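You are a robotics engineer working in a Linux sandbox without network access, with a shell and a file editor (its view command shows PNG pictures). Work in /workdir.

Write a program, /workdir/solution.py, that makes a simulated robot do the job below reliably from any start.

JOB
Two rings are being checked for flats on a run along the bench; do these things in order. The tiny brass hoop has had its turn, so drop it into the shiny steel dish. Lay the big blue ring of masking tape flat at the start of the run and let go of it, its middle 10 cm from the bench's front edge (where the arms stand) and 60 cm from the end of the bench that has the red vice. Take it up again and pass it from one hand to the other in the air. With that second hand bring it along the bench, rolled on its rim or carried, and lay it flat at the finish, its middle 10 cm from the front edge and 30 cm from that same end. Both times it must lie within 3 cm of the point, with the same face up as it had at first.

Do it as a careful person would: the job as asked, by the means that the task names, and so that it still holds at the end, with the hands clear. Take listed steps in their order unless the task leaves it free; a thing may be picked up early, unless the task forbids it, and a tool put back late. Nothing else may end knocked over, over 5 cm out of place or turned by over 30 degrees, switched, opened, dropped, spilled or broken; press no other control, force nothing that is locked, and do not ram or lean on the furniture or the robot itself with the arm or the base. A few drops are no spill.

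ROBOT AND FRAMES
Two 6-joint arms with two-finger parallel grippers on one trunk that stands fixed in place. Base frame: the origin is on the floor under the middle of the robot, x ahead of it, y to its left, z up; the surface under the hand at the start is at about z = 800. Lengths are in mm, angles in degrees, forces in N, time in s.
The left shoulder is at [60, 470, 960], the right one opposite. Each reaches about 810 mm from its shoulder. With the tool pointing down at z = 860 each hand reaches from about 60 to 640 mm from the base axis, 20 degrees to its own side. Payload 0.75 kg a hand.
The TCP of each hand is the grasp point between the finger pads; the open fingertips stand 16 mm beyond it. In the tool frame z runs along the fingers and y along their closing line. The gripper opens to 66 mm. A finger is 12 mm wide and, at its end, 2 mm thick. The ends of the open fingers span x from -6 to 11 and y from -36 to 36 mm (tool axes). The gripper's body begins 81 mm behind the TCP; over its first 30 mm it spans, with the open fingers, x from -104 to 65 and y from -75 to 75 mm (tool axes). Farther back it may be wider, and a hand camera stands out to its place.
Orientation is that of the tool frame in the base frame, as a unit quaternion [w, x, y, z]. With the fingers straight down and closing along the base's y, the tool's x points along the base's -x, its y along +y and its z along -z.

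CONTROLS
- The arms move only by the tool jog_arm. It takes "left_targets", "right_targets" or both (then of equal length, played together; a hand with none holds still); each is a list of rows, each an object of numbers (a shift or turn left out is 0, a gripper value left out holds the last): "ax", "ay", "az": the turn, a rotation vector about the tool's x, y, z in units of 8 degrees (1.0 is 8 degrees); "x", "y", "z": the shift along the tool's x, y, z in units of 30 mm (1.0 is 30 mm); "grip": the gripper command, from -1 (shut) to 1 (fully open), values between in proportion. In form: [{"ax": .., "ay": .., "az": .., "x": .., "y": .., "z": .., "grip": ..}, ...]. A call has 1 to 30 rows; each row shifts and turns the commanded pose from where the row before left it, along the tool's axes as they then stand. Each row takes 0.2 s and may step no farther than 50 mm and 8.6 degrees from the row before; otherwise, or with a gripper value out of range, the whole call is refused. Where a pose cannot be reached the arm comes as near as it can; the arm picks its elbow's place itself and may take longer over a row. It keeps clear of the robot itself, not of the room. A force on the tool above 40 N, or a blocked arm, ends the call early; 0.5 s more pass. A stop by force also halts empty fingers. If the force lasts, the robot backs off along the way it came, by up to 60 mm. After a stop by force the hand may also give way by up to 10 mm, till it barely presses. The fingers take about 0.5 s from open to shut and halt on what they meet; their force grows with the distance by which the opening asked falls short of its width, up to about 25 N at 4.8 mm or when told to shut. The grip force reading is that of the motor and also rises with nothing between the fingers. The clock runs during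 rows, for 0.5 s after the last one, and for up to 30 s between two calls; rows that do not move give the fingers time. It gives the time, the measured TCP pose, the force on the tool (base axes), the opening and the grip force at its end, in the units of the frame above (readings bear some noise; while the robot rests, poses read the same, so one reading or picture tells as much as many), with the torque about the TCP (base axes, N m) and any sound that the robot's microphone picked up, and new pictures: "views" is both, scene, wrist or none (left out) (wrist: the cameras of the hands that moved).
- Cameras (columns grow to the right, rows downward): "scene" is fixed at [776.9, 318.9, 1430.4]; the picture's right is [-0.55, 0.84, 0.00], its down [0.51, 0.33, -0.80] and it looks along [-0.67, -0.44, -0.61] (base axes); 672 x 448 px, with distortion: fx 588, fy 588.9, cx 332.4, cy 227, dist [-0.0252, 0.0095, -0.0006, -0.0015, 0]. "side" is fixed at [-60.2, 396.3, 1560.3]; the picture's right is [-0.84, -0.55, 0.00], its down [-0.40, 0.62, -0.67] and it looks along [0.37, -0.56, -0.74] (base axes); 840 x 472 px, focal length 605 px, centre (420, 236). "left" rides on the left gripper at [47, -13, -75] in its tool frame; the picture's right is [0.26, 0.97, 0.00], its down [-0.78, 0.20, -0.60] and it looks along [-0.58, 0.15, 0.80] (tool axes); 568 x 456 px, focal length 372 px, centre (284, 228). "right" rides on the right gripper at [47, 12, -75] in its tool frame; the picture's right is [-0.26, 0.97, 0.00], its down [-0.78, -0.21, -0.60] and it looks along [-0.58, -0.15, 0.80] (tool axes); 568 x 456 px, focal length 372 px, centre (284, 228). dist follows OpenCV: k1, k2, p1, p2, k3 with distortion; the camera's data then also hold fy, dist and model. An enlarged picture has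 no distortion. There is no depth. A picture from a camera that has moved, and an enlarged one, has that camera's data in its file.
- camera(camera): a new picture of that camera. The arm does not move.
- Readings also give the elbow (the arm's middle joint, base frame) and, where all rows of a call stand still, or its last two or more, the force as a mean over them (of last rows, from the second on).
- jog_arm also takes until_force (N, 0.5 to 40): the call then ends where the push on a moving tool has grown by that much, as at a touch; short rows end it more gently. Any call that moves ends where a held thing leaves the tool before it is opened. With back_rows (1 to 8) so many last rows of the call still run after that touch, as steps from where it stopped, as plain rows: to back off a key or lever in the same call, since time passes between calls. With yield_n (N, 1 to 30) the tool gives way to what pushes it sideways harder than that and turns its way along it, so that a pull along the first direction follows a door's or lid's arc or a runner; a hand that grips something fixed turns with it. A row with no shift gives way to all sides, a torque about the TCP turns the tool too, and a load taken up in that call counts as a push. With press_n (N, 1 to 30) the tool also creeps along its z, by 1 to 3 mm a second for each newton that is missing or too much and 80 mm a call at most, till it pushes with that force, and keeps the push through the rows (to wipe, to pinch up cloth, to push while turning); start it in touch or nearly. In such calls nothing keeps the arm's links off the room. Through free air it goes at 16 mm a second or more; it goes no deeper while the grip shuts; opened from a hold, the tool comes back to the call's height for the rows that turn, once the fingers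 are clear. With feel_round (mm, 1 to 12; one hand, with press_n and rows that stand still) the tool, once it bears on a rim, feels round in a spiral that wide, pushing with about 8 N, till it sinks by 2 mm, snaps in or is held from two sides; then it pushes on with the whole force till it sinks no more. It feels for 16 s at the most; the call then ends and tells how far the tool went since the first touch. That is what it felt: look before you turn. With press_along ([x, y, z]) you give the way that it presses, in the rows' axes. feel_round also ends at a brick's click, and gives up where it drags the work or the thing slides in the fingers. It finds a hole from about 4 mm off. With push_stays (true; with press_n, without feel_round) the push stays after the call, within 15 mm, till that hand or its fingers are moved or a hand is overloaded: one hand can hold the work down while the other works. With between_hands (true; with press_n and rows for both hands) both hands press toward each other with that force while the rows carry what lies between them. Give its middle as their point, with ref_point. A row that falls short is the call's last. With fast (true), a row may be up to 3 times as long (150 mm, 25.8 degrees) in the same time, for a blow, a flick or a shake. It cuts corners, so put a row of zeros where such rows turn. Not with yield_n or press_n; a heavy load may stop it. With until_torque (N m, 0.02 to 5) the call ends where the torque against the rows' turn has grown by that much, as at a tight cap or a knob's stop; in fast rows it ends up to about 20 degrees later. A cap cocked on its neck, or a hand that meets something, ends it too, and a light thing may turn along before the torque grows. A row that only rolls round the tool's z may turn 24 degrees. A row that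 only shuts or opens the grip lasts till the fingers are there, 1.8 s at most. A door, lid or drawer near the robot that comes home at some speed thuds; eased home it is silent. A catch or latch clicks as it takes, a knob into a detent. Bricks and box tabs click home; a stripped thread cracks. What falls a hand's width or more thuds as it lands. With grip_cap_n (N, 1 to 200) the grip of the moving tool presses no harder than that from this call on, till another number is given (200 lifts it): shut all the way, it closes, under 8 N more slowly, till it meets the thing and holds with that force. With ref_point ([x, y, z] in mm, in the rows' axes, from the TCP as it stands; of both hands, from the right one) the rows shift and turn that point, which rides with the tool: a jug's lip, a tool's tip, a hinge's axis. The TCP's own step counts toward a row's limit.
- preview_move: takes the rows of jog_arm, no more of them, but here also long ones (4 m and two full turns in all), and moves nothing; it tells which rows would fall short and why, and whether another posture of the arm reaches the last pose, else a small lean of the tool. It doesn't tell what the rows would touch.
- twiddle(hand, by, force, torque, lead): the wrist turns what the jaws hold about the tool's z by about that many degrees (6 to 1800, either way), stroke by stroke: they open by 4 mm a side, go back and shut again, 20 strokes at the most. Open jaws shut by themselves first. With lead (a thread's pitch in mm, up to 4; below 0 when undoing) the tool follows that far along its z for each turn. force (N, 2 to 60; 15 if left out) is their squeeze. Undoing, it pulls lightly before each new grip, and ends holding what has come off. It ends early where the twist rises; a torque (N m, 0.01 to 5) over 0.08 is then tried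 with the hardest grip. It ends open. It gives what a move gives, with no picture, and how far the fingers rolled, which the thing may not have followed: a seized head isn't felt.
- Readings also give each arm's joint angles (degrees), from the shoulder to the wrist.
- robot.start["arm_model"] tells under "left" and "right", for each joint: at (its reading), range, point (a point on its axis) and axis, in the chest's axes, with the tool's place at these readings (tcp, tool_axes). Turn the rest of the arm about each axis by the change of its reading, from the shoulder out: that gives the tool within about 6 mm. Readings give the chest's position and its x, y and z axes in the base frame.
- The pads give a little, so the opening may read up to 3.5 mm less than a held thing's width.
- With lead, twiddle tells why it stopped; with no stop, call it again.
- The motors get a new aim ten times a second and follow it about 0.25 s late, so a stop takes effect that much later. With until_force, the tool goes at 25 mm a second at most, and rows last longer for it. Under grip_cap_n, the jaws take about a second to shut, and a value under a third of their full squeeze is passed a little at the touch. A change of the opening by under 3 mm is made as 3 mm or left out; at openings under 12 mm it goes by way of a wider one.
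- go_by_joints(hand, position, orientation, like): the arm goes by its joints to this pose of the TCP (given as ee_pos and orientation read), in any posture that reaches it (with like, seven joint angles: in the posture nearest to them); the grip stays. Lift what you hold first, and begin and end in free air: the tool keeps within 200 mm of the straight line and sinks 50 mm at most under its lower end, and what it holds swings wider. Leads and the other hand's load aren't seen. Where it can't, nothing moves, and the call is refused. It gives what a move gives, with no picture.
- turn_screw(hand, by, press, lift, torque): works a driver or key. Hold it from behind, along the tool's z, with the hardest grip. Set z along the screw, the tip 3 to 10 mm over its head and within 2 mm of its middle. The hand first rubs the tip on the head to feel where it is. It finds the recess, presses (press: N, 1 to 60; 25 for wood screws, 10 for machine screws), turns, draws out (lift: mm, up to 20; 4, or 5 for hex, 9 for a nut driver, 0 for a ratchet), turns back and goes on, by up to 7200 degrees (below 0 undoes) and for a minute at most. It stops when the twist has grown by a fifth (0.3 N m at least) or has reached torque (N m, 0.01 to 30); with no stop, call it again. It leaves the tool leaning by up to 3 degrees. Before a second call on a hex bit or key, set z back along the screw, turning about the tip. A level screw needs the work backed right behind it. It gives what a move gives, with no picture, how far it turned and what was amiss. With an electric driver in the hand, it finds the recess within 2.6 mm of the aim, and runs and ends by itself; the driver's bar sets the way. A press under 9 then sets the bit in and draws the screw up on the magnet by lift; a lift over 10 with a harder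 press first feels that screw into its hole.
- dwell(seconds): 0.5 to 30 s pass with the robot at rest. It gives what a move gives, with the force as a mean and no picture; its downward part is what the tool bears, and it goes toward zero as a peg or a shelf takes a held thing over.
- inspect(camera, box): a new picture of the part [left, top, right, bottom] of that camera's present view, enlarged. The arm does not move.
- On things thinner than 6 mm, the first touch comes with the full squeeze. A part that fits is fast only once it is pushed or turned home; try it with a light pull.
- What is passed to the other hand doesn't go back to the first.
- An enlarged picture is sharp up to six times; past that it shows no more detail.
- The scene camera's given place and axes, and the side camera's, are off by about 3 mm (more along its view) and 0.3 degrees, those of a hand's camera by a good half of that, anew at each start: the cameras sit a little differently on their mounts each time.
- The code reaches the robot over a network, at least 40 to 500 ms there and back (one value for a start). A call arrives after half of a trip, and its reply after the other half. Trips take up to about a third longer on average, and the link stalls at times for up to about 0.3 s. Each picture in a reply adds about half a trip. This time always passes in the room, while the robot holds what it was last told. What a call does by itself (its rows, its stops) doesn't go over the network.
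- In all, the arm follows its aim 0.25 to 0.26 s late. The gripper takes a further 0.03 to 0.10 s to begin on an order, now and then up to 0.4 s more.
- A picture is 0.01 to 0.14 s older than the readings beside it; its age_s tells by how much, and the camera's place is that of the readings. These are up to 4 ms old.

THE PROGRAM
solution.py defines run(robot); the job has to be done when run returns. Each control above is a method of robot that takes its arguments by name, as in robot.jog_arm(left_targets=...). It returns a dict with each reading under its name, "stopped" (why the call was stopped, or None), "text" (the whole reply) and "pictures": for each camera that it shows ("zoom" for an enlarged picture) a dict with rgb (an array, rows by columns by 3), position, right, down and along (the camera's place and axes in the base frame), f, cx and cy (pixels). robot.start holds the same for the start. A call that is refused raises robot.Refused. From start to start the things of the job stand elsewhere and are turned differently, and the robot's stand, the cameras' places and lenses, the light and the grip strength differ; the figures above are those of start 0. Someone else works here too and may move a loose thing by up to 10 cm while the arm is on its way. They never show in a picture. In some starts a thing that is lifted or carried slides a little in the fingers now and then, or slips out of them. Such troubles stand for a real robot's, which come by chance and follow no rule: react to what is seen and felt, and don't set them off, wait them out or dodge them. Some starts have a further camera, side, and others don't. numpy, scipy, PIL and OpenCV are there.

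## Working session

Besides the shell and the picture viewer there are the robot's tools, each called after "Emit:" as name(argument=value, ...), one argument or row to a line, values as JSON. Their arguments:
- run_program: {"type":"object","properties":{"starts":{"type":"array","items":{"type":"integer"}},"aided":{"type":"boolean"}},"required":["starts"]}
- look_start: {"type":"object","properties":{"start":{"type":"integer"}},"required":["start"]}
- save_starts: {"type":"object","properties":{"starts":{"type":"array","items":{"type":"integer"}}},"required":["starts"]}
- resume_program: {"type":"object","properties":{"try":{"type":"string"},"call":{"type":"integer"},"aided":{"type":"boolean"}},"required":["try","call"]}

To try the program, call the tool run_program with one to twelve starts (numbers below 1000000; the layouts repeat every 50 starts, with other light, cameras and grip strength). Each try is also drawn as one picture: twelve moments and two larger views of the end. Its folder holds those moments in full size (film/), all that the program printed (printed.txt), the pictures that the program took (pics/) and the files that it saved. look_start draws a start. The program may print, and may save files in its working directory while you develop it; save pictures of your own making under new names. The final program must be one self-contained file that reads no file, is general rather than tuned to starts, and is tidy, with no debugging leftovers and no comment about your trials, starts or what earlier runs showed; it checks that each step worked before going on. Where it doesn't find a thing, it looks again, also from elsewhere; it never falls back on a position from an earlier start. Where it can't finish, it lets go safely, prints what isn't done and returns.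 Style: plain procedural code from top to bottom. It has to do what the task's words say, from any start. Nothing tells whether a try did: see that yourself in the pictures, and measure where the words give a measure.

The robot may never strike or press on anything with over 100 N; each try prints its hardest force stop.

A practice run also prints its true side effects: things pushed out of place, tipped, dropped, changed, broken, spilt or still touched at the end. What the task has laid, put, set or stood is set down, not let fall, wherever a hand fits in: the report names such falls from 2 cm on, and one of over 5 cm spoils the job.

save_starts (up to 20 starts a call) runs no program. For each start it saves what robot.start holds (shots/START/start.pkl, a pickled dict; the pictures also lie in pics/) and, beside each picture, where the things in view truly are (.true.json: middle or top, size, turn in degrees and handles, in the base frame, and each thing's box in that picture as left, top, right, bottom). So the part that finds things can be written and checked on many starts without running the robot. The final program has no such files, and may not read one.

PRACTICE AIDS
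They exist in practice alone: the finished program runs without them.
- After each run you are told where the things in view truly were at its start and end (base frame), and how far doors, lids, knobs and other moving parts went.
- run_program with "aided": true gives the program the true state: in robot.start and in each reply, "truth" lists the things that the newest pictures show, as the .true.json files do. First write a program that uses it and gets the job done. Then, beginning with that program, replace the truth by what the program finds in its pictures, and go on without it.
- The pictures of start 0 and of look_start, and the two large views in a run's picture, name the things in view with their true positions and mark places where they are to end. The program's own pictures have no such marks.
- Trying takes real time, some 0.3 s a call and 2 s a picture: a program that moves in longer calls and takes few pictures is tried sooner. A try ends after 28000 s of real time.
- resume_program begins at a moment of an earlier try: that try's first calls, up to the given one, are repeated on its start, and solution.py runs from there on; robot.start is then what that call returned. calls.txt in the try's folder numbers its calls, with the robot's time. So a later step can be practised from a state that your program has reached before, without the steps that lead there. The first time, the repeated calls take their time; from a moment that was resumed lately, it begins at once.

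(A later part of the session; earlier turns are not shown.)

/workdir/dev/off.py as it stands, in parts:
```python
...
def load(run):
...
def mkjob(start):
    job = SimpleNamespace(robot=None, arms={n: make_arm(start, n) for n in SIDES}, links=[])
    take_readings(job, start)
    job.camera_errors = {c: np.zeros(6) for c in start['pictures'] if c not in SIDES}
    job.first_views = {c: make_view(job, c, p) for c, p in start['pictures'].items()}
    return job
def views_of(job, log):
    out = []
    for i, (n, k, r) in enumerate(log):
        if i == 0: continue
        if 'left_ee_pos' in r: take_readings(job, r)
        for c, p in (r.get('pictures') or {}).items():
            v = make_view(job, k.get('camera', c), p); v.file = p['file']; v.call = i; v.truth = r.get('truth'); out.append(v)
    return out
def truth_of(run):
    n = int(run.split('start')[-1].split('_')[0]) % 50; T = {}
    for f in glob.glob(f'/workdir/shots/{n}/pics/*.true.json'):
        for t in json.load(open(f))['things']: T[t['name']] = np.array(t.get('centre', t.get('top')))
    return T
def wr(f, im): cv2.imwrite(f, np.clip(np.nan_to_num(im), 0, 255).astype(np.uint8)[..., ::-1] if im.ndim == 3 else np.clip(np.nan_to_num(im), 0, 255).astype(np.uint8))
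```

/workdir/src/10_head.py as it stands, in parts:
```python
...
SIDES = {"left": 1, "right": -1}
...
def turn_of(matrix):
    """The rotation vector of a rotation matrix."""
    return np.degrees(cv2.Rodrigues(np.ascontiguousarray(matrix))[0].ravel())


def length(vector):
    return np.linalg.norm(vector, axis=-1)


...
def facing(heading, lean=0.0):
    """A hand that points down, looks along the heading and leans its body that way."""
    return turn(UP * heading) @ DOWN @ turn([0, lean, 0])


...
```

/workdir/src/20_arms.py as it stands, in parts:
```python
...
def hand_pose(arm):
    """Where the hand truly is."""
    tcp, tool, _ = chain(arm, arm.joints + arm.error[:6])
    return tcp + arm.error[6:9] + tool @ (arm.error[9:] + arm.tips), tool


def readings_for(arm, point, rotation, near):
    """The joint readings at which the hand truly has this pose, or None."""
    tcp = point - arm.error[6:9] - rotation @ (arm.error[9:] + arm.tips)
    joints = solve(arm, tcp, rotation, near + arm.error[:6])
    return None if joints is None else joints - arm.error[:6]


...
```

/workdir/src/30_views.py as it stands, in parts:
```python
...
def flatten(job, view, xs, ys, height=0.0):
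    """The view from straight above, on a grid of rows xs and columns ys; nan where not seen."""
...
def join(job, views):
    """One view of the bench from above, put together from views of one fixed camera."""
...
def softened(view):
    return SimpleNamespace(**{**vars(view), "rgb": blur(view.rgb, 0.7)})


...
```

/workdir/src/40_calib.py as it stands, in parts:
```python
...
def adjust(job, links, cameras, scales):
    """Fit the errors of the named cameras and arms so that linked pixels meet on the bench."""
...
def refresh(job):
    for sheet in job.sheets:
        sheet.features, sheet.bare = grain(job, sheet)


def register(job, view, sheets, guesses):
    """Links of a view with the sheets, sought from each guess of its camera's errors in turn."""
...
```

```bash
cd /workdir && cat src/30_views.py src/40_calib.py && cat dev/off.py dev/t1.py dev/e3.py dev/wrap.py
```

```text
# ---------------------------------------------------------------- pictures

def make_view(job, camera, picture):
    """A picture with its camera's reported place; a hand's is kept in the tool's frame."""
    left, _, right = np.linalg.svd([picture["right"], picture["down"], picture["along"]])
    view = SimpleNamespace(camera=camera, rgb=picture["rgb"].astype(np.float32), f=picture["f"],
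                           centre=np.array([picture["cx"], picture["cy"]]) - 0.5,
                           origin=np.array(picture["position"], float), axes=left @ right)
    if camera in SIDES:
        view.joints = job.arms[camera].joints
        tcp, tool, _ = chain(job.arms[camera], view.joints)
        view.origin, view.axes = tool.T @ (view.origin - tcp), view.axes @ tool
    return view


def camera_pose(job, view):
    """Where the camera of a view truly was: its place, and its axes as rows."""
    if view.camera not in SIDES:
        error = job.camera_errors[view.camera]
        return view.origin + error[:3], view.axes @ turn(error[3:]).T
    arm = job.arms[view.camera]
    tcp, tool, _ = chain(arm, view.joints + arm.error[:6])
    return tcp + arm.error[6:9] + tool @ (view.origin + arm.error[9:]), view.axes @ tool.T


def project(job, view, points):
    origin, axes = camera_pose(job, view)
    local = (points - origin) @ axes.T
    return view.centre + view.f * local[..., :2] / np.maximum(local[..., 2:], 1e-3)


def on_plane(job, view, pixels, height=0.0):
    """The points at this height over the bench that the pixels show."""
    origin, axes = camera_pose(job, view)
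    rays = (pixels - view.centre) / view.f @ axes[:2] + axes[2]
    return origin + rays * (BENCH_Z + height - origin[2]) / rays[..., 2:]


def colours_at(job, view, points):
    """The colours that a view shows at a table of points; nan outside the picture."""
    pixels = np.clip(project(job, view, points), -9, 9999).astype(np.float32)
    return cv2.remap(view.rgb, pixels, None, cv2.INTER_LINEAR, borderValue=(np.nan,) * 3)


def flatten(job, view, xs, ys, height=0.0):
    """The view from straight above, on a grid of rows xs and columns ys; nan where not seen."""
    origin, axes = camera_pose(job, view)
    step = xs[1] - xs[0]
    corner = above((xs[0], ys[0]), height) - origin
    lens = np.array([[view.f, 0, view.centre[0]], [0, view.f, view.centre[1]], [0, 0, 1]])
    warp = lens @ axes @ np.array([[0, step, 0], [step, 0, 0], corner]).T
    flat = cv2.warpPerspective(view.rgb, warp, (len(ys), len(xs)), borderValue=(np.nan,) * 3,
                               flags=cv2.INTER_LINEAR | cv2.WARP_INVERSE_MAP)
    flat[warp[2, 0] * np.arange(len(ys)) + warp[2, 1] * np.arange(len(xs))[:, None] + warp[2, 2] < 1] = np.nan
    return flat


def enlarge(job, camera, box):
    reply = job.robot.inspect(camera=camera, box=[int(edge) for edge in box])
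    return make_view(job, camera, reply["pictures"]["zoom"])


def look(job, camera, point=None, radius=0.0):
    """A new view, enlarged on a ball round the point if one is given; None if that is out of sight."""
    whole = job.first_views[camera]
    size = np.array(whole.rgb.shape[1::-1])
    if point is None:
        return enlarge(job, camera, [0, 0, *size])
    if camera in SIDES:
        whole = SimpleNamespace(**{**vars(whole), "joints": job.arms[camera].joints})
    origin, axes = camera_pose(job, whole)
    middle = project(job, whole, point)
    span = max(whole.f * radius * length(point - origin) / max((point - origin) @ axes[2], 1) ** 2, size[1] / 12)
    low, high = np.maximum(middle - span, 0), np.minimum(middle + span, size)
    return enlarge(job, camera, [*low, *high]) if (high - low).min() > min(span, size[1] / 2) else None


def survey(job, camera):
    """Enlarged views of all that a fixed camera sees of the front of the bench."""
    whole = job.first_views[camera]
    size = np.array(whole.rgb.shape[1::-1])
    pixels = project(job, whole, np.array([above((x, y), 0) for x in range(190, 580, 20) for y in range(-380, 400, 20)]))
    boxes = [(size * 0.32 * [i, j], size * (0.32 * np.array([i, j]) + 0.36)) for i in range(3) for j in range(3)]
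    return [enlarge(job, camera, [*low, *high]) for low, high in boxes
            if ((pixels > low) & (pixels < high)).all(1).sum() > 15]


def join(job, views):
    """One view of the bench from above, put together from views of one fixed camera."""
    rgb = np.full((len(MAP_X), len(MAP_Y), 3), np.nan, np.float32)
    for view in views:
        rgb = np.where(np.isnan(rgb), flatten(job, softened(view), MAP_X, MAP_Y), rgb)
    origin, axes = camera_pose(job, views[0])
    return SimpleNamespace(camera=views[0].camera, rgb=rgb, f=origin[2] - BENCH_Z,
                           centre=np.array([origin[1] - MAP_Y[0], origin[0] - MAP_X[0]]), origin=views[0].origin,
                           axes=np.array([[0, 1, 0], [1, 0, 0], [0, 0, -1]]) @ axes.T @ views[0].axes)


def blur(image, sigma):
    return cv2.GaussianBlur(image, (0, 0), sigma)


def softened(view):
    return SimpleNamespace(**{**vars(view), "rgb": blur(view.rgb, 0.7)})


def is_wood(rgb):
    red, green, blue = np.moveaxis(rgb, -1, 0)
    return (red > 70) & (red > 1.2 * blue) & (green > 0.6 * red) & (green < 0.94 * red)


# ---------------------------------------------------------------- calibration by the wood's grain

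def grain(job, view):
    """The grain of the bench as a view shows it on the map, and where it shows bare wood.

    The first channel holds the streaks, the second what is left without them: that tells
    the place along the streaks.
    """
    flat = np.nan_to_num(flatten(job, view, MAP_X, MAP_Y))
    wood = cv2.erode(is_wood(blur(flat, 1.0)).astype(np.float32), np.ones((5, 5)))
    shade = np.log(flat.sum(-1) + 30) * wood
    streaks = (blur(shade, 0.8) / (blur(wood, 0.8) + 1e-6) - blur(shade, 4) / (blur(wood, 4) + 1e-6)) * wood
    specks = (streaks - cv2.blur(streaks, (21, 1)) / (cv2.blur(wood, (21, 1)) + 1e-3)) * wood
    channels = [part / (np.sqrt(blur(part * part, 6) / (blur(wood, 6) + 1e-3)) + 0.001) for part in (streaks, specks)]
    return np.dstack(channels), cv2.blur(wood, (41, 41)) * wood > 0.6


def match(job, view, sheet, reach):
    """A link between a view and a fixed camera's sheet: pairs of pixels that show the same grain."""
    features, bare = grain(job, view)
    origin = camera_pose(job, view)[0]
    padded = np.pad(sheet.features, ((reach[0],) * 2, (reach[1],) * 2, (0, 0)))
    pitch = 14 if view.camera in SIDES else 24
    pairs = []
    for row, column in np.argwhere((bare & sheet.bare)[20:-20:pitch, 20:-20:pitch]) * pitch:
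        place = above((MAP_X[row + 20], MAP_Y[column + 20]), 0)
        if view.camera in SIDES and length(place - origin) > 2 * (origin[2] - BENCH_Z):
            continue
        score = cv2.matchTemplate(padded[row:row + 41 + 2 * reach[0], column:column + 41 + 2 * reach[1]],
                                  features[row:row + 41, column:column + 41], cv2.TM_CCORR_NORMED)
        pairs.append([place, place + np.r_[peak_of(score) - reach, 0]])
    pairs = np.reshape(pairs, (-1, 2, 3))
    return SimpleNamespace(view=view, sheet=sheet, here=project(job, view, pairs[:, 0]),
                           there=project(job, sheet, pairs[:, 1]))


def peak_of(score):
    """The place of a table's highest value, to a fraction of a cell."""
    row, column = np.unravel_index(np.argmax(score), score.shape)
    place = np.array([row, column], float)
    for k, line in enumerate((score[max(row - 1, 0):row + 2, column], score[row, max(column - 1, 0):column + 2])):
        if len(line) == 3:
            place[k] += 0.5 * (line[0] - line[2]) / (line[0] - 2 * line[1] + line[2] - 1e-9)
    return place


def misfit(job, link):
    return (on_plane(job, link.view, link.here) - on_plane(job, link.sheet, link.there))[:, :2]


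def adjust(job, links, cameras, scales):
    """Fit the errors of the named cameras and arms so that linked pixels meet on the bench."""
    errors = [job.arms[name].error if name in SIDES else job.camera_errors[name] for name in cameras]
    spreads = np.concatenate([ARM_SPREAD if name in SIDES else CAMERA_SPREAD for name in cameras])

    def residuals(values, scale):
        for error, part in zip(errors, np.split(values * spreads, np.cumsum([len(e) for e in errors]))):
            error[:] = part
        gaps = np.concatenate([misfit(job, link) * [1.0, 0.5] for link in links]).ravel()
        return np.r_[np.sign(gaps) * np.sqrt(np.log1p((gaps / scale) ** 2)) * 0.3, values]

    values = np.concatenate(errors) / spreads
    for scale in scales:
        values = least_squares(residuals, values, args=(scale,), max_nfev=15, ftol=1e-4).x
    residuals(values, 1.0)


def refresh(job):
    for sheet in job.sheets:
        sheet.features, sheet.bare = grain(job, sheet)


def register(job, view, sheets, guesses):
    """Links of a view with the sheets, sought from each guess of its camera's errors in turn."""
    error = job.arms[view.camera].error if view.camera in SIDES else job.camera_errors[view.camera]
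    before = error.copy()
    known = [link for link in job.links if link.view.camera == view.camera]
    for guess in guesses:
        error[:] = guess
        for reach, scales in (((30, 30), (8, 3, 1)), ((10, 30), (2, 0.7)), ((8, 12), (0.7, 0.4))):
            links = [match(job, view, sheet, reach) for sheet in sheets]
            adjust(job, known + links, [view.camera], scales)
        agree = np.concatenate([length(misfit(job, link)) < 1.5 for link in links])
        print('   reg', view.camera, agree.sum(), len(agree), error)
        if agree.sum() > max(30, 0.4 * len(agree)):
            return links
    error[:] = before
    return []

import glob, json, pickle, sys, time, os
import cv2, numpy as np
np.set_printoptions(precision=1, suppress=True, linewidth=200)
for f in sorted(glob.glob('/workdir/src/*.py')): exec(compile(open(f).read(), f, 'exec'))
def load(run):
    log = pickle.load(open(run + '/log.pkl', 'rb'))
    files = sorted(glob.glob(run + '/pics/*.png'), key=lambda f: int(os.path.basename(f).split('_')[0]))
    first = [f for f in files if os.path.basename(f).startswith('000_')]; rest = [f for f in files if f not in first]
    rd = lambda f: cv2.imread(f)[..., ::-1].copy()
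    for c, p in log[0][2]['pictures'].items(): p['rgb'] = rd(run + '/pics/000_%s.png' % c)
    for n, k, r in log[1:]:
        for c, p in (r.get('pictures') or {}).items():
            p['file'] = rest.pop(0); p['rgb'] = rd(p['file'])
    return log
def mkjob(start):
    job = SimpleNamespace(robot=None, arms={n: make_arm(start, n) for n in SIDES}, links=[])
    take_readings(job, start)
    job.camera_errors = {c: np.zeros(6) for c in start['pictures'] if c not in SIDES}
    job.first_views = {c: make_view(job, c, p) for c, p in start['pictures'].items()}
    return job
def views_of(job, log):
    out = []
    for i, (n, k, r) in enumerate(log):
        if i == 0: continue
        if 'left_ee_pos' in r: take_readings(job, r)
        for c, p in (r.get('pictures') or {}).items():
            v = make_view(job, k.get('camera', c), p); v.file = p['file']; v.call = i; v.truth = r.get('truth'); out.append(v)
    return out
def truth_of(run):
    n = int(run.split('start')[-1].split('_')[0]) % 50; T = {}
    for f in glob.glob(f'/workdir/shots/{n}/pics/*.true.json'):
        for t in json.load(open(f))['things']: T[t['name']] = np.array(t.get('centre', t.get('top')))
    return T
def wr(f, im): cv2.imwrite(f, np.clip(np.nan_to_num(im), 0, 255).astype(np.uint8)[..., ::-1] if im.ndim == 3 else np.clip(np.nan_to_num(im), 0, 255).astype(np.uint8))
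exec(open('/workdir/dev/off.py').read())
cv2.setNumThreads(1)
for run in sys.argv[1:]:
    t=time.time();print(run)
    log=load(run);job=mkjob(log[0][2]);V=views_of(job,log)
    job.sheets=[join(job,[v for v in V if v.camera==c]) for c in job.camera_errors]
    refresh(job)
    if len(job.sheets)>1:
        job.links+=register(job,job.sheets[1],job.sheets[:1],[np.zeros(6)])
        adjust(job,job.links,list(job.camera_errors),(0.4,));refresh(job)
    for h in SIDES:
        for v in V:
            if v.camera==h:
                job.links+=register(job,softened(v),job.sheets,[job.arms[h].error.copy()])
    adjust(job,job.links,list(job.camera_errors)+list(SIDES),(0.4,0.4))
    print(job.camera_errors,[a.error for a in job.arms.values()])
    print([np.median(abs(misfit(job,l)),0) for l in job.links if len(l.here)],'%.0fs'%(time.time()-t))
    pickle.dump((job.camera_errors,{h:a.error for h,a in job.arms.items()}),open(run+'/cal.pkl','wb'))
def run(robot):
    job = SimpleNamespace(robot=robot, arms={n: make_arm(robot.start, n) for n in SIDES})
    take_readings(job, robot.start)
    for cam in ('scene', 'side'):
        if cam not in robot.start['pictures']: continue
        p = robot.start['pictures'][cam]; H, W = p['rgb'].shape[:2]
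        X = np.array([[x, y, 800] for x in range(190, 580, 20) for y in range(-380, 400, 20)], float)
        c = (X - p['position']) @ np.array([p['right'], p['down'], p['along']]).T
        uv = c[:, :2] / c[:, 2:] * p['f'] + [p['cx'], p['cy']]
        for i in range(3):
            for j in range(3):
                box = np.array([i * 0.32 * W, j * 0.32 * H, (i * 0.32 + 0.36) * W, (j * 0.32 + 0.36) * H])
                if ((uv > box[:2]) & (uv < box[2:])).all(1).sum() > 15:
                    robot.inspect(camera=cam, box=[int(b) for b in box])
    for a in job.arms.values(): park(job, a)
    for a in job.arms.values():
        s = a.sign
        views = [(270, 170, 200, -35, 0), (300, 60, 140, 0, 15), (310, 130, 160, 90, 35), (300, 100, 120, -50, 0)]
        if s > 0: views += [(330, 360, 180, 90, 10)]
        for x, y, z, h, l in views:
            P = np.array([x, y * s, 800. + z]); R = facing(h * s, l)
            move(job, a, P, R)
            e = [hand_pose(a)[0] - P]
            if z == 120:
                for k in range(0):
                    move(job, a, P, R); e.append(hand_pose(a)[0] - P)

            robot.camera(camera=a.name)
        park(job, a)

# ---- development harness (not part of the final program)
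import pickle as _pickle, time as _time, traceback as _tb
_run = run
class _Log:
    def __init__(s, robot):
        s._r = robot; s.start = robot.start; s.Refused = robot.Refused; s.log = [('start', {}, robot.start)]
    def __getattr__(s, name):
        def call(**kw):
            r = getattr(s._r, name)(**kw); s.log.append((name, kw, r))
            extra = [l for l in r['text'].split('\n') if not l.startswith(('left_', 'right_', 'chest', 'clock', 'left joints', 'right joints', 'taken')) and 'times; it has' not in l]
            if extra or r['stopped']: print('  [call %d]' % (len(s.log) - 1), r['stopped'], extra)
            return r
        return call
def run(robot):
    np.set_printoptions(precision=1, suppress=True, linewidth=200)
    w = _Log(robot); t = _time.process_time()
    try:
        _run(w)
    finally:
        import cv2 as _cv
        for n, k, r in w.log:
            for p in (r.get('pictures') or {}).values(): p.pop('rgb', None)
        _pickle.dump(w.log, open('log.pkl', 'wb'))
        print('cpu %.0f s' % (_time.process_time() - t))
```

```bash
cd /workdir && ls runs runs/005_start3 runs/005_start3/pics | head -80; (python dev/t1.py runs/005_start52 runs/005_start3 runs/005_start56 runs/005_start7 runs/004_start5 > v/t1a.txt 2>&1 &) ; python dev/t1.py runs/005_start108 runs/005_start59 runs/005_start112 runs/005_start14 runs/005_start69 > v/t1b.txt 2>&1; sleep 15; cut -c1-130 v/t1a.txt v/t1b.txt | grep -v '^\[array' | awk '{ if ($1=="reg") printf "%s:%s/%s ", $2,$3,$4; else print "\n" $0}'
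```

```text
runs:
002_start0
003_start0
003_start13
003_start9
004_start5
005_start0
005_start108
005_start112
005_start14
005_start17
005_start18
005_start3
005_start52
005_start56
005_start59
005_start69
005_start7

runs/005_start3:
calls.txt
film
film.png
log.pkl
pics
printed.txt
solution.py

runs/005_start3/pics:
000_left.json
000_left.png
000_right.json
000_right.png
000_scene.json
000_scene.png
000_side.json
000_side.png
001_zoom.json
001_zoom.png
002_zoom.json
002_zoom.png
003_zoom.json
003_zoom.png
004_zoom.json
004_zoom.png
005_zoom.json
005_zoom.png
006_zoom.json
006_zoom.png
007_zoom.json
007_zoom.png
008_zoom.json
008_zoom.png
009_zoom.json
009_zoom.png
010_zoom.json
010_zoom.png
016_left.json
016_left.png
018_left.json
018_left.png
021_left.json
021_left.png
025_left.json
025_left.png
029_left.json
029_left.png
035_right.json
035_right.png
037_right.json
037_right.png
040_right.json
040_right.png
044_right.json
044_right.png

runs/005_start52
side:212/239 left:837/874 left:543/564 left:499/522 left:383/459 left:238/248 right:625/754 right:406/494 right:318/371 right:359/444 
{'scene': array([ 2. ,  1.5,  0.8, -0. , -0. ,  0. ]), 'side': array([-1.1, -1.2,  1.1,  0.1,  0. ,  0. ])} [array([ 0.8,  0.2, -0

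runs/005_start3
side:264/332 left:865/1023 left:504/582 left:262/372 left:539/632 left:89/111 right:991/1101 right:544/660 right:340/484 right:553/645 
{'scene': array([ 2.3, -1.5,  1.7, -0.1, -0.3,  0.1]), 'side': array([-1.5,  0.3, -3.4,  0.1, -0.1, -0.1])} [array([-0.6, -0.4,  0

runs/005_start56
side:350/359 left:1042/1111 left:748/755 left:589/617 left:526/598 left:310/330 right:835/1045 right:540/665 right:366/448 right:528/634 
{'scene': array([ 0.9,  1.4,  1.9,  0.1, -0. ,  0. ]), 'side': array([-1. , -2. , -0.1,  0.3,  0. , -0.1])} [array([ 0.3, -0.3,  0

runs/005_start7
side:267/326 left:913/1037 left:633/697 left:438/478 left:527/601 left:206/218 right:741/910 right:474/552 right:424/478 right:507/613 
{'scene': array([0.7, 0.2, 1.4, 0.1, 0. , 0.1]), 'side': array([-0.7, -0.2,  1.3,  0. ,  0. , -0.1])} [array([ 0.6,  0. , -0.1, -1

runs/004_start5
side:213/289 left:745/828 left:534/594 left:450/517 left:416/512 left:148/167 right:618/888 right:475/606 right:451/529 right:352/504 
{'scene': array([-0.1, -2.7,  0.3,  0. ,  0.3, -0.2]), 'side': array([-0.5,  2.4, -0.5,  0. ,  0.1, -0.1])} [array([ 0. ,  0.1,  0

runs/005_start108
side:225/287 left:958/1052 left:632/652 left:484/510 left:535/595 left:176/201 right:711/899 right:537/635 right:383/471 right:449/584 
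{'scene': array([1.7, 0. , 0.1, 0.2, 0.1, 0. ]), 'side': array([-1.6,  0.5, -2.6, -0.1, -0.1,  0. ])} [array([ 0.1,  0. , -0.1, -0

runs/005_start59
side:292/304 left:883/961 left:469/500 left:240/271 left:467/514 left:130/140 right:930/974 right:442/523 right:303/363 right:519/543 
{'scene': array([-1.6,  0.8, -0.1, -0. ,  0.2,  0. ]), 'side': array([ 1.1, -2. ,  0.6,  0.1,  0.1, -0.2])} [array([ 0.2,  0.2,  0

runs/005_start112
side:258/339 left:912/1098 left:609/734 left:443/499 left:524/632 left:169/214 right:894/1080 right:598/676 right:391/429 right:542/627 
{'scene': array([ 2. ,  0.2,  2.7, -0.1,  0.3,  0.2]), 'side': array([-1.7,  0. , -1.4, -0.1, -0.2,  0. ])} [array([ 0.6,  0.5, -0

runs/005_start14
side:272/306 left:1030/1099 left:699/737 left:253/303 left:453/525 left:105/192 right:965/1086 right:422/533 right:245/284 right:497/529 
{'scene': array([-0.5,  0.9, -3.8, -0.1, -0.1,  0.2]), 'side': array([ 1.2, -0.4, -2.4, -0. , -0.2, -0.1])} [array([ 1.2,  0.2, -0

runs/005_start69
side:464/522 left:1182/1346 left:810/854 left:448/478 left:455/560 left:241/262 right:978/1170 right:462/584 right:264/365 right:490/632 
{'scene': array([ 1.6, -0.9, -0.6, -0.1, -0.1,  0. ]), 'side': array([-1.3,  0.2,  3. ,  0. , -0. ,  0.1])} [array([ 0.6,  0.5,  0
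```

View /workdir/start0/pics/000_scene.png

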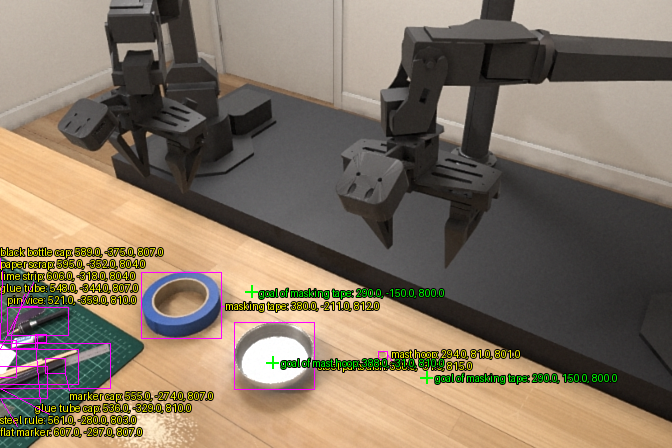

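```bash
cd /workdir && cat > dev/t2.py <<'EOF'
exec(open('/workdir/dev/off.py').read())
cv2.setNumThreads(1)
for run in sys.argv[1:]:
    t=time.time();print(run)
    log=load(run);job=mkjob(log[0][2]);V=views_of(job,log)
    job.camera_errors.pop('side')
    job.sheets=[join(job,[v for v in V if v.camera==c]) for c in job.camera_errors]
    refresh(job)
    for h in SIDES:
        for v in V:
            if v.camera==h:
                job.links+=register(job,softened(v),job.sheets,[job.arms[h].error.copy()])
    adjust(job,job.links,list(job.camera_errors)+list(SIDES),(0.4,0.4))
    ce,ae=pickle.load(open(run+'/cal.pkl','rb'))
    out=[]
    for h,a in job.arms.items():
        for P,R in ((np.array([330,0,810.]),facing(0)),(np.array([350,-150,850.]),facing(90*a.sign,35))):
            j=readings_for(a,P,R,a.zero)
            if j is None: continue
            e=a.error.copy(); a.error[:]=ae[h]; a.joints=j; p,r=hand_pose(a); a.error[:]=e
            out.append(np.r_[p-P,length(turn_of(r@R.T))])
    print('DIFF',*out,'%.0fs'%(time.time()-t))
    pickle.dump((job.camera_errors,{h:a.error for h,a in job.arms.items()}),open(run+'/cal1.pkl','wb'))
EOF
(python dev/t2.py runs/005_start52 runs/005_start3 runs/005_start56 runs/005_start7 runs/004_start5 runs/005_start0 runs/005_start17 > v/t1a.txt 2>&1 &) ; python dev/t2.py runs/005_start108 runs/005_start59 runs/005_start112 runs/005_start14 runs/005_start69 runs/005_start18 > v/t1b.txt 2>&1; sleep 15; cut -c1-160 v/t1a.txt v/t1b.txt | awk '{ if ($1=="reg") printf "%s:%s/%s ", $2,$3,$4; else print "\n" $0}' | grep -v '^$'
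```

```text
runs/005_start52
left:373/381 left:262/275 left:306/309 left:215/256 left:92/92 right:311/378 right:271/303 right:238/255 right:207/255 
DIFF [ 1.   0.6 -0.2  0.1] [ 1.3  0.8 -0.3  0.1] [ 1.5  0.7 -0.   0.1] [ 1.3  0.9 -0.1  0.1] 17s
runs/005_start3
left:398/496 left:233/270 left:116/173 left:255/316 left:0/0 right:479/526 right:244/311 right:167/250 right:291/309 
DIFF [ 2.5 -0.1 -0.   0.1] [ 2.9 -0.4  0.   0.2] [ 2.2 -0.5  0.2  0.1] [ 2.3 -0.4  0.2  0.1] 16s
runs/005_start56
left:459/475 left:364/369 left:301/320 left:262/304 left:153/170 right:357/473 right:265/340 right:188/235 right:251/332 
DIFF [1.1 2.1 0.  0.1] [0.9 2.1 0.  0.1] [1.2 2.  0.  0. ] [0.8 2.  0.  0.1] 18s
runs/005_start7
left:486/587 left:340/370 left:220/258 left:239/302 left:183/198 right:429/468 right:272/291 right:219/245 right:301/311 
DIFF [ 0.7  0.1 -0.   0. ] [ 0.8  0.1 -0.   0. ] [ 1.1  0.  -0.1  0.1] [ 0.8  0.2 -0.2  0.1] 18s
runs/004_start5
left:397/465 left:306/355 left:186/211 left:222/280 left:0/0 right:277/563 right:235/364 right:209/252 right:176/290 
DIFF [-0.7 -1.1 -0.1  0.1] [-1.7 -1.  -0.1  0.3] [-0.9 -0.8 -0.3  0.1] [-1.  -0.9 -0.4  0.1] 18s
runs/005_start0
left:281/292 left:208/230 left:261/270 left:208/224 left:43/44 right:236/308 right:225/244 right:185/206 right:152/181 
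DIFF [ 0.2 -0.4 -0.   0.1] [ 0.6 -0.5 -0.   0.1] [ 0.4 -0.3 -0.1  0.1] [ 0.5 -0.2 -0.1  0.1] 14s
runs/005_start17
left:459/586 left:337/371 left:263/293 left:208/281 left:148/168 right:396/506 right:242/286 right:207/246 right:224/306 
DIFF [-1.5 -1.9 -0.1  0.1] [-1.8 -2.1 -0.1  0.1] [-1.7 -1.8 -0.3  0.1] [-1.9 -1.9 -0.2  0.1] 15s
runs/005_start108
left:392/405 left:270/270 left:226/232 left:263/283 left:19/19 right:311/438 right:295/322 right:191/239 right:195/269 
DIFF [ 1.4 -0.1 -0.2  0. ] [ 1.3 -0.1 -0.2  0. ] [ 1.4  0.1 -0.2  0.1] [ 1.5  0.1 -0.3  0. ] 16s
runs/005_start59
left:501/548 left:255/274 left:170/194 left:261/288 left:98/100 right:470/491 right:229/275 right:161/207 right:259/274 
DIFF [-1.   1.5  0.1  0. ] [-0.9  1.4  0.1  0. ] [-1.1  1.5  0.1  0. ] [-0.8  1.5  0.1  0. ] 16s
runs/005_start112
left:364/442 left:266/310 left:213/229 left:263/294 left:0/28 right:414/531 right:277/328 right:206/230 right:241/289 
DIFF [ 1.5 -0.4 -0.   0.1] [ 1.5 -0.2 -0.   0.1] [ 1.7 -0.4  0.   0.1] [ 1.6 -0.2  0.   0.1] 17s
runs/005_start14
left:537/579 left:411/438 left:176/222 left:271/309 left:1/97 right:468/523 right:229/297 right:132/168 right:292/306 
DIFF [ 0.2  0.1 -0.3  0.1] [ 0.5  0.1 -0.5  0.2] [-0.4 -0.2 -0.1  0. ] [-0.6 -0.1 -0.1  0. ] 18s
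runs/005_start69
left:629/693 left:414/430 left:226/245 left:239/285 left:118/138 right:499/579 right:218/293 right:122/185 right:258/314 
DIFF [ 1.3 -0.2 -0.1  0. ] [ 1.2 -0.3 -0.1  0. ] [ 0.9 -0.2 -0.1  0. ] [ 1.  -0.3  0.   0. ] 20s
runs/005_start18
left:575/688 left:388/444 left:178/211 left:241/338 left:101/143 right:386/607 right:253/375 right:141/183 right:189/320 
DIFF [-1.2  0.6  0.   0. ] [-1.3  0.6  0.   0. ] [-1.2  0.5 -0.   0. ] [-1.2  0.6  0.   0. ] 21s
```

```bash
cd /workdir && cat >> dev/off.py <<'EOF'
def cal(run, name='cal.pkl'):
    log = load(run); job = mkjob(log[0][2]); V = views_of(job, log)
    ce, ae = pickle.load(open(run + '/' + name, 'rb'))
    job.camera_errors = ce
    for h in ae: job.arms[h].error[:] = ae[h]
    return job, V, truth_of(run)
RUNS = ['/workdir/runs/004_start5'] + sorted(glob.glob('/workdir/runs/005_*'))
EOF
cat > dev/t3.py <<'EOF'
exec(open('/workdir/dev/off.py').read())
rows=[]
for run in RUNS[:6]:
    job,V,T=cal(run)
    W=[v for v in V if v.camera=='left']+[v for v in V if v.camera=='right']
    xs,ys=np.arange(120.,440,2),np.arange(-300.,620,2)
    rows.append(np.hstack([np.nan_to_num(flatten(job,W[k],xs,ys)) for k in (0,4,5)]))
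wr('v/a.png',np.vstack(rows))
EOF
python dev/t3.py
```

```text
(no output)
```

View /workdir/v/a.png

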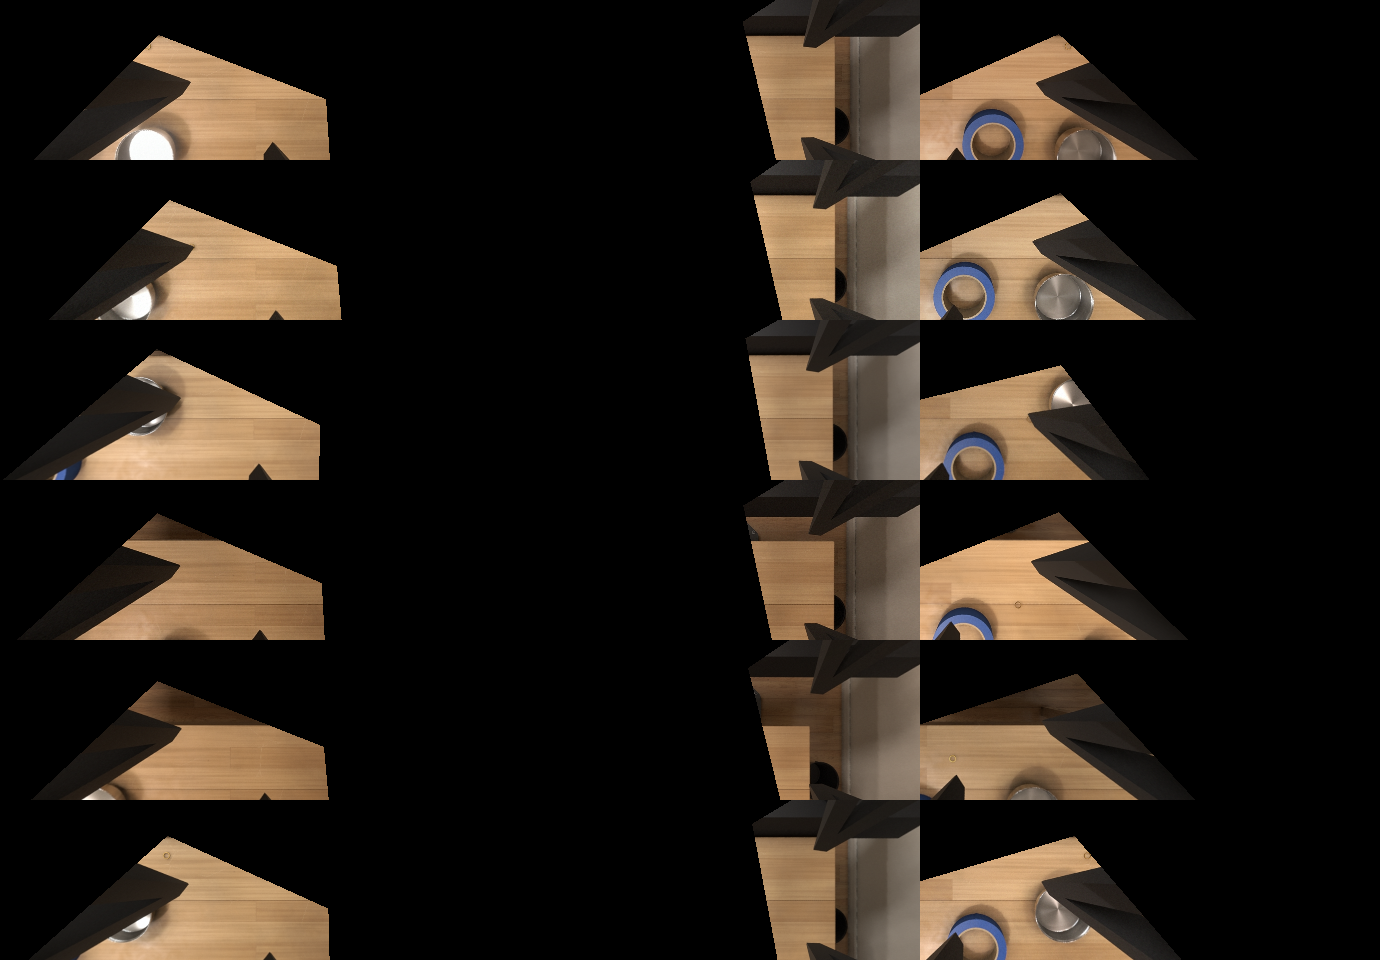

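```bash
cd /workdir && cat > dev/t3.py <<'EOF'
exec(open('/workdir/dev/off.py').read())
rows=[]
for run in RUNS[:6]:
    job,V,T=cal(run)
    W=[v for v in V if v.camera=='left']+[v for v in V if v.camera=='right']
    xs,ys=np.arange(120.,440,2),np.arange(-300.,400,2)
    rows.append(np.hstack([np.nan_to_num(flatten(job,W[k],xs,ys)) for k in (2,3,7,8)]))
wr('v/a.png',np.vstack(rows))
job,V,T=cal(RUNS[1])
W=[v for v in V if v.camera=='left']+[v for v in V if v.camera=='right']
wr('v/b.png',np.vstack([np.hstack([W[k].rgb for k in (1,2)]),np.hstack([W[k].rgb for k in (6,7)])]))
EOF
python dev/t3.py
```

```text
(no output)
```

View /workdir/v/a.png

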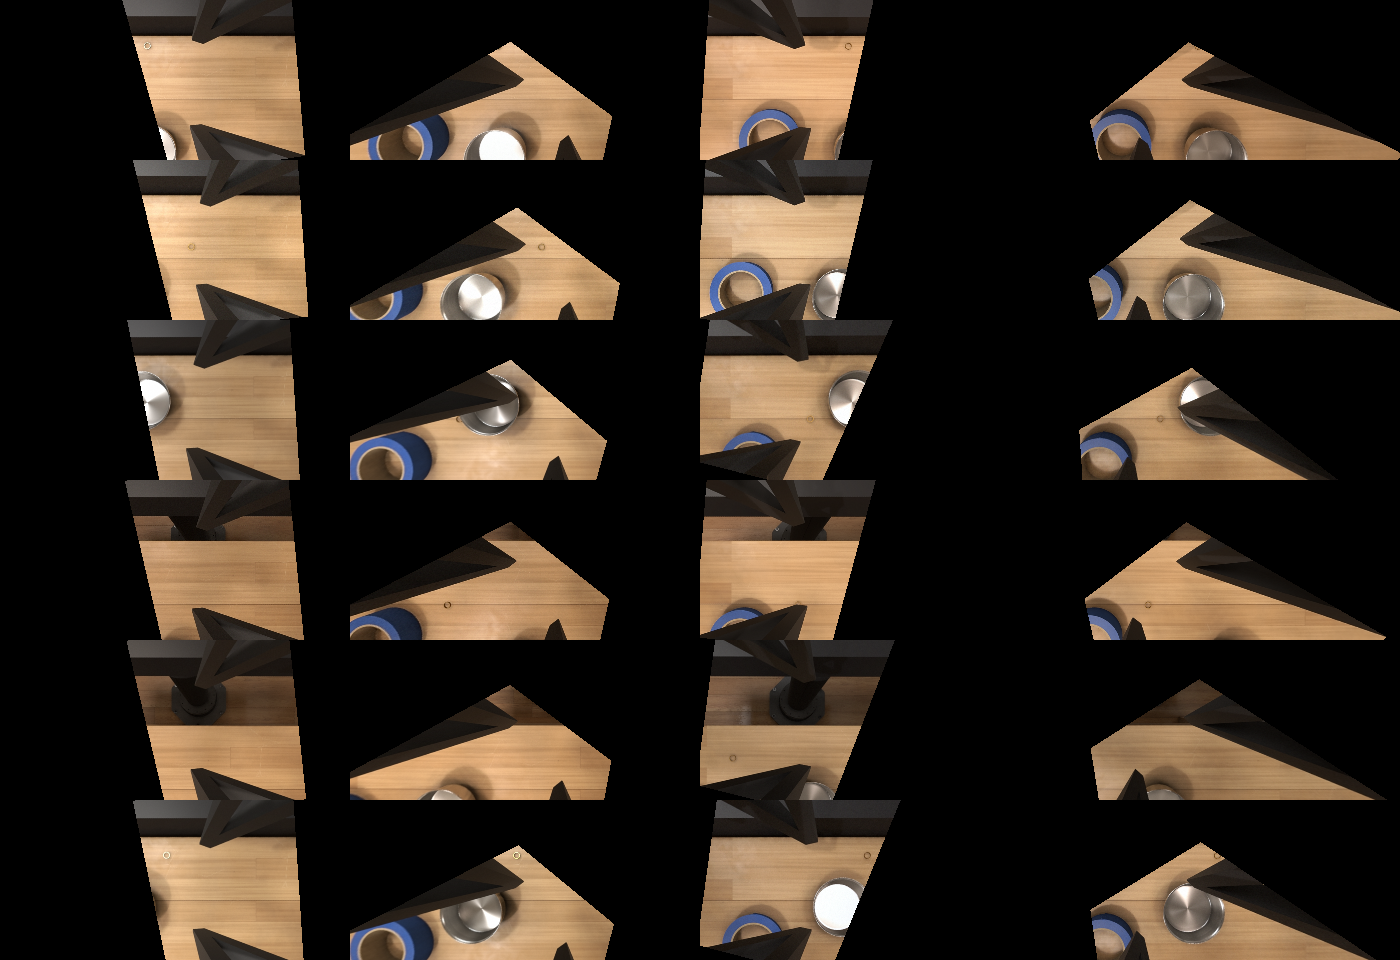

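View /workdir/v/b.png

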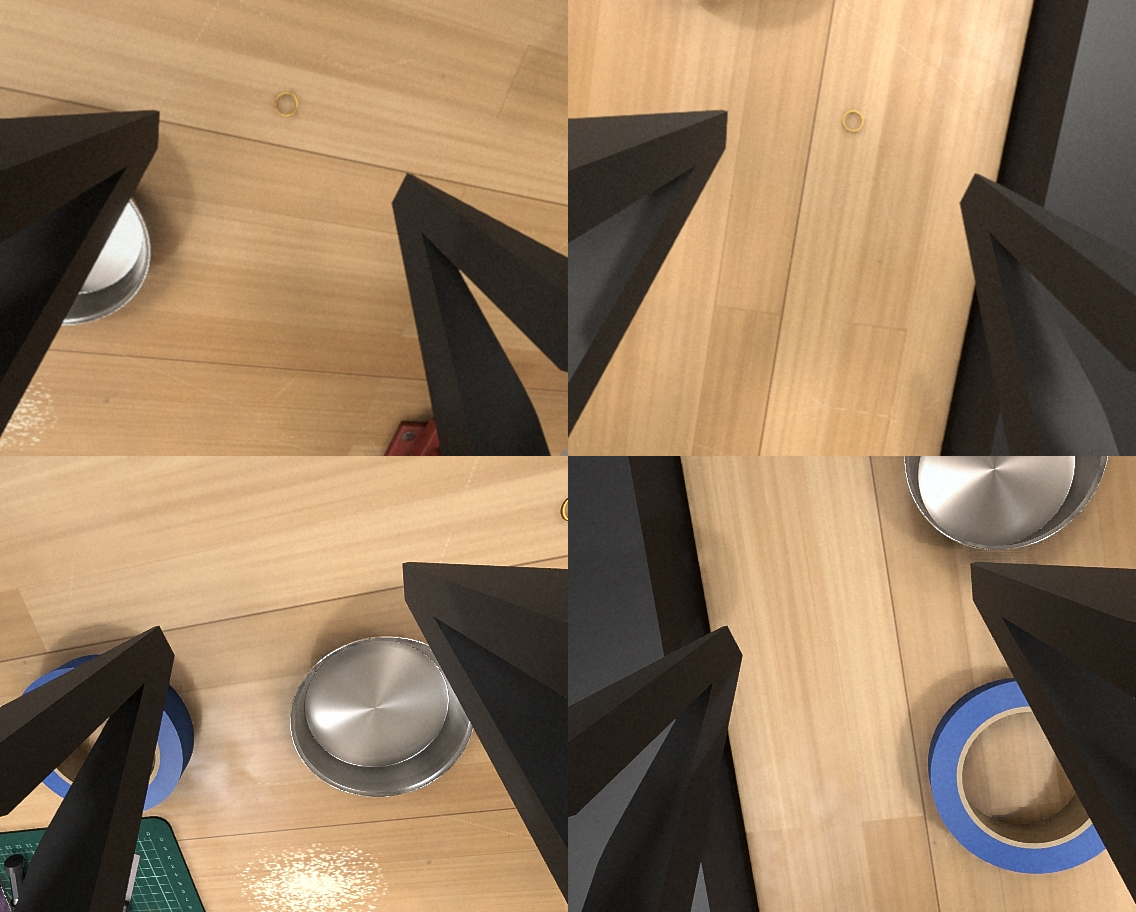

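```bash
cd /workdir && cat > dev/t4.py <<'EOF'
import glob, json, collections, numpy as np
np.set_printoptions(precision=0, suppress=True)
D=collections.defaultdict(dict)
for n in range(20):
    T={}
    for f in glob.glob(f'shots/{n}/pics/*.true.json'):
        for t in json.load(open(f))['things']: T[t['name']]=t
    s=[t for k,t in T.items() if 'strip' in k and k!='lime strip']
    for k,t in T.items(): D[k][n]=t
print(json.dumps(D['masking tape'][0]));print(json.dumps(D['steel parts dish'][0]))
for k,d in D.items():
    c=np.array([t.get('centre',t.get('top')) for t in d.values()]); s=list(d.values())[0].get('size')
    print(k,len(d),c.min(0),c.max(0),s)
EOF
python dev/t4.py; python - <<'EOF'
import pickle
l=pickle.load(open('/workdir/runs/005_start3/log.pkl','rb'))
print(l[0][2].keys()); print(l[16][2]['text']); print(l[15][2]['text']); print(l[0][2]['truth'] if 'truth' in l[0][2] else '')
EOF
```

```text
{"name": "masking tape", "centre": [380.0, -211.0, 812.0], "size": [112.0, 112.0, 25.0], "yaw": 95.0, "tilt": 0, "foot_top_z": [800.0, 825.0]}
{"name": "steel parts dish", "centre": [388.0, -31.0, 815.0], "size": [105.0, 102.0, 29.0], "yaw": 2.0, "tilt": 0, "foot_top_z": [800.0, 829.0], "box": [0, 0, 94, 115]}
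mast hoop 20 [ 212. -235.  801.] [377. 123. 801.] [13.0, 13.0, 2.0]
parts dish 20 [286. -85. 810.] [533.  96. 810.] [66.0, 66.0]
masking tape 20 [ 380. -310.  812.] [ 500. -140.  812.] [112.0, 112.0, 25.0]
bench front strip 20 [ 320. -550.  800.] [ 420. -450.  800.] [1720.0, 230.0]
steel parts dish 20 [286. -85. 815.] [533.  96. 815.] [105.0, 102.0, 29.0]
marker cap 18 [ 555. -274.  807.] [ 655. -223.  807.] [24.0, 13.0, 7.0]
pin vice 18 [ 521. -359.  810.] [ 621. -309.  810.] [81.0, 14.0, 14.0]
glue tube cap 18 [ 536. -329.  810.] [ 636. -279.  810.] [9.0, 9.0, 12.0]
steel rule 17 [ 561. -280.  803.] [ 661. -230.  803.] [156.0, 16.0, 1.0]
glue tube 15 [ 548. -344.  807.] [ 648. -294.  807.] [18.0, 12.0, 43.0]
vice knob 15 [496. 290. 830.] [596. 340. 830.] None
flat marker 10 [ 607. -297.  807.] [ 707. -297.  807.] [112.0, 12.0, 6.0]
lime strip 11 [ 606. -318.  804.] [ 706. -318.  804.] [190.0, 6.0, 3.0]
vice jaw 12 [563. 290. 844.] [663. 340. 844.] None
paper scrap 7 [ 595. -352.  804.] [ 695. -352.  804.] None
black bottle cap 9 [ 589. -375.  807.] [ 689. -375.  807.] [15.0, 15.0, 7.0]
pencil 6 [625. -50. 804.] [675. -50. 804.] [172.0, 8.0, 8.0]
nail file 4 [ 582. -401.  805.] [ 632. -401.  805.] [178.0, 19.0, 3.0]
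narrow lime strip 2 [ 624. -335.  804.] [ 624. -335.  804.] [150.0, 4.0, 3.0]
wood chip 1 [ 652. -418.  804.] [ 652. -418.  804.] [8.0, 3.0, 2.0]
fighting top 2 [ 580. -453.  805.] [ 631. -453.  805.] [57.0, 74.0, 3.0]
dict_keys(['stopped', 'text', 'clock', 'left_ee_pos', 'left_orientation', 'left_wrist_force', 'left_torque', 'left_opening', 'left_grasp_force', 'left_joint angles', 'left_elbow', 'right_ee_pos', 'right_orientation', 'right_wrist_force', 'right_torque', 'right_opening', 'right_grasp_force', 'right_joint angles', 'right_elbow', 'chest position', 'chest axes', 'truth', 'pictures', 'arm_model'])
taken
clock: 16.7
left_ee_pos: [299.9, 58.6, 938.5]
left_orientation: [-0.127, 0.003, 0.992, 0.003]
left_wrist_force: [-13.3, 16.1, -4.1]
left_mean force: [-11.8, 16.37, -4.19]
left_torque: [-0.31, -0.41, -0.01]
left_opening: 65.9
left_grasp_force: 0.1
left_joint angles: [54.9, 31.9, 0.0, 68.0, 11.7, 89.0, 53.4]
left_elbow: [179.8, 299.2, 1183.1]
right_ee_pos: [298.8, -320.6, 1031.8]
right_orientation: [0.004, -0.259, 0.966, 0.003]
right_wrist_force: [11.3, 8.3, 2.8]
right_mean force: [10.77, 8.11, 3.34]
right_torque: [0.23, -0.26, 0.0]
right_opening: 65.9
right_grasp_force: 0.1
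right_joint angles: [31.9, -14.7, 0.0, 111.1, 0.2, 83.0, 1.9]
right_elbow: [44.1, -479.9, 1265.2]
left joints allow a turn about the tool's z of: [220.0, -120.0]
chest position: [0.1, 0.2, 960.1]
chest axes: [[1.0, 0.0, 0.0], [0.0, 1.0, 0.0], [0.0, 0.0, 1.0]]
[{'name': 'mast hoop', 'centre': [299.0, 48.0, 801.0], 'size': [13.0, 13.0, 2.0], 'yaw': -103.0, 'tilt': 0, 'foot_top_z': [800.0, 802.0]}, {'name': 'parts dish', 'top': [533.0, 69.0, 810.0], 'size': [66.0, 66.0], 'yaw': 63.0}, {'name': 'masking tape', 'centre': [496.0, -212.0, 812.0], 'size': [112.0, 112.0, 25.0], 'yaw': -86.0, 'tilt': 0, 'foot_top_z': [800.0, 825.0]}, {'name': 'bench front strip', 'top': [420.0, -500.0, 800.0], 'size': [1720.0, 230.0], 'yaw': -90.0}, {'name': 'steel parts dish', 'centre': [533.0, 69.0, 815.0], 'size': [105.0, 102.0, 29.0], 'yaw': 63.0, 'tilt': 0, 'foot_top_z': [800.0, 829.0]}, {'name': 'marker cap', 'centre': [655.0, -274.0, 807.0], 'size': [24.0, 13.0, 7.0], 'yaw': 156.0, 'tilt': 0, 'foot_top_z': [804.0, 810.0]}, {'name': 'pin vice', 'centre': [621.0, -359.0, 810.0], 'size': [81.0, 14.0, 14.0], 'yaw': -22.0, 'tilt': 9, 'foot_top_z': [802.0, 817.0]}, {'name': 'glue tube cap', 'centre': [636.0, -329.0, 810.0], 'size': [9.0, 9.0, 12.0], 'yaw': -141.0, 'tilt': 81, 'foot_top_z': [805.0, 816.0]}, {'name': 'steel rule', 'centre': [661.0, -280.0, 803.0], 'size': [156.0, 16.0, 1.0], 'yaw': 151.0, 'tilt': 0, 'foot_top_z': [803.0, 804.0]}, {'name': 'vice knob', 'centre': [596.0, 290.0, 830.0], 'moves': 'turns', 'axis': [1.0, 0.0, 0.0], 'pivot': [590.0, 290.0, 830.0], 'now': 0.0, 'shut_open': [0.0, 2160.0]}, {'name': 'glue tube', 'centre': [648.0, -344.0, 807.0], 'size': [18.0, 12.0, 43.0], 'yaw': -141.0, 'tilt': 81, 'foot_top_z': [798.0, 816.0]}, {'name': 'flat marker', 'centre': [707.0, -297.0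, 807.0], 'size': [112.0, 12.0, 6.0], 'yaw': 156.0, 'tilt': 0, 'foot_top_z': [804.0, 810.0]}, {'name': 'lime strip', 'centre': [706.0, -318.0, 804.0], 'size': [190.0, 6.0, 3.0], 'yaw': 151.0, 'tilt': 0, 'foot_top_z': [803.0, 806.0]}, {'name': 'paper scrap', 'centre': [695.0, -352.0, 804.0], 'corners': [[734.0, -362.0, 804.0], [700.0, -320.0, 806.0], [670.0, -340.0, 803.0], [674.0, -387.0, 803.0]], 'top_z': 806.0, 'own_corners': [[670.0, -340.0, 803.0], [674.0, -387.0, 803.0], [734.0, -362.0, 804.0], [714.0, -331.0, 806.0]], 'lies_open': 1.0}, {'name': 'black bottle cap', 'centre': [689.0, -375.0, 807.0], 'size': [15.0, 15.0, 7.0], 'yaw': -90.0, 'tilt': 0, 'foot_top_z': [803.0, 810.0]}, {'name': 'vice jaw', 'centre': [663.0, 290.0, 844.0], 'moves': 'slides', 'axis': [1.0, 0.0, 0.0], 'now': 0.0, 'shut_open': [0.0, 18.0]}]
```

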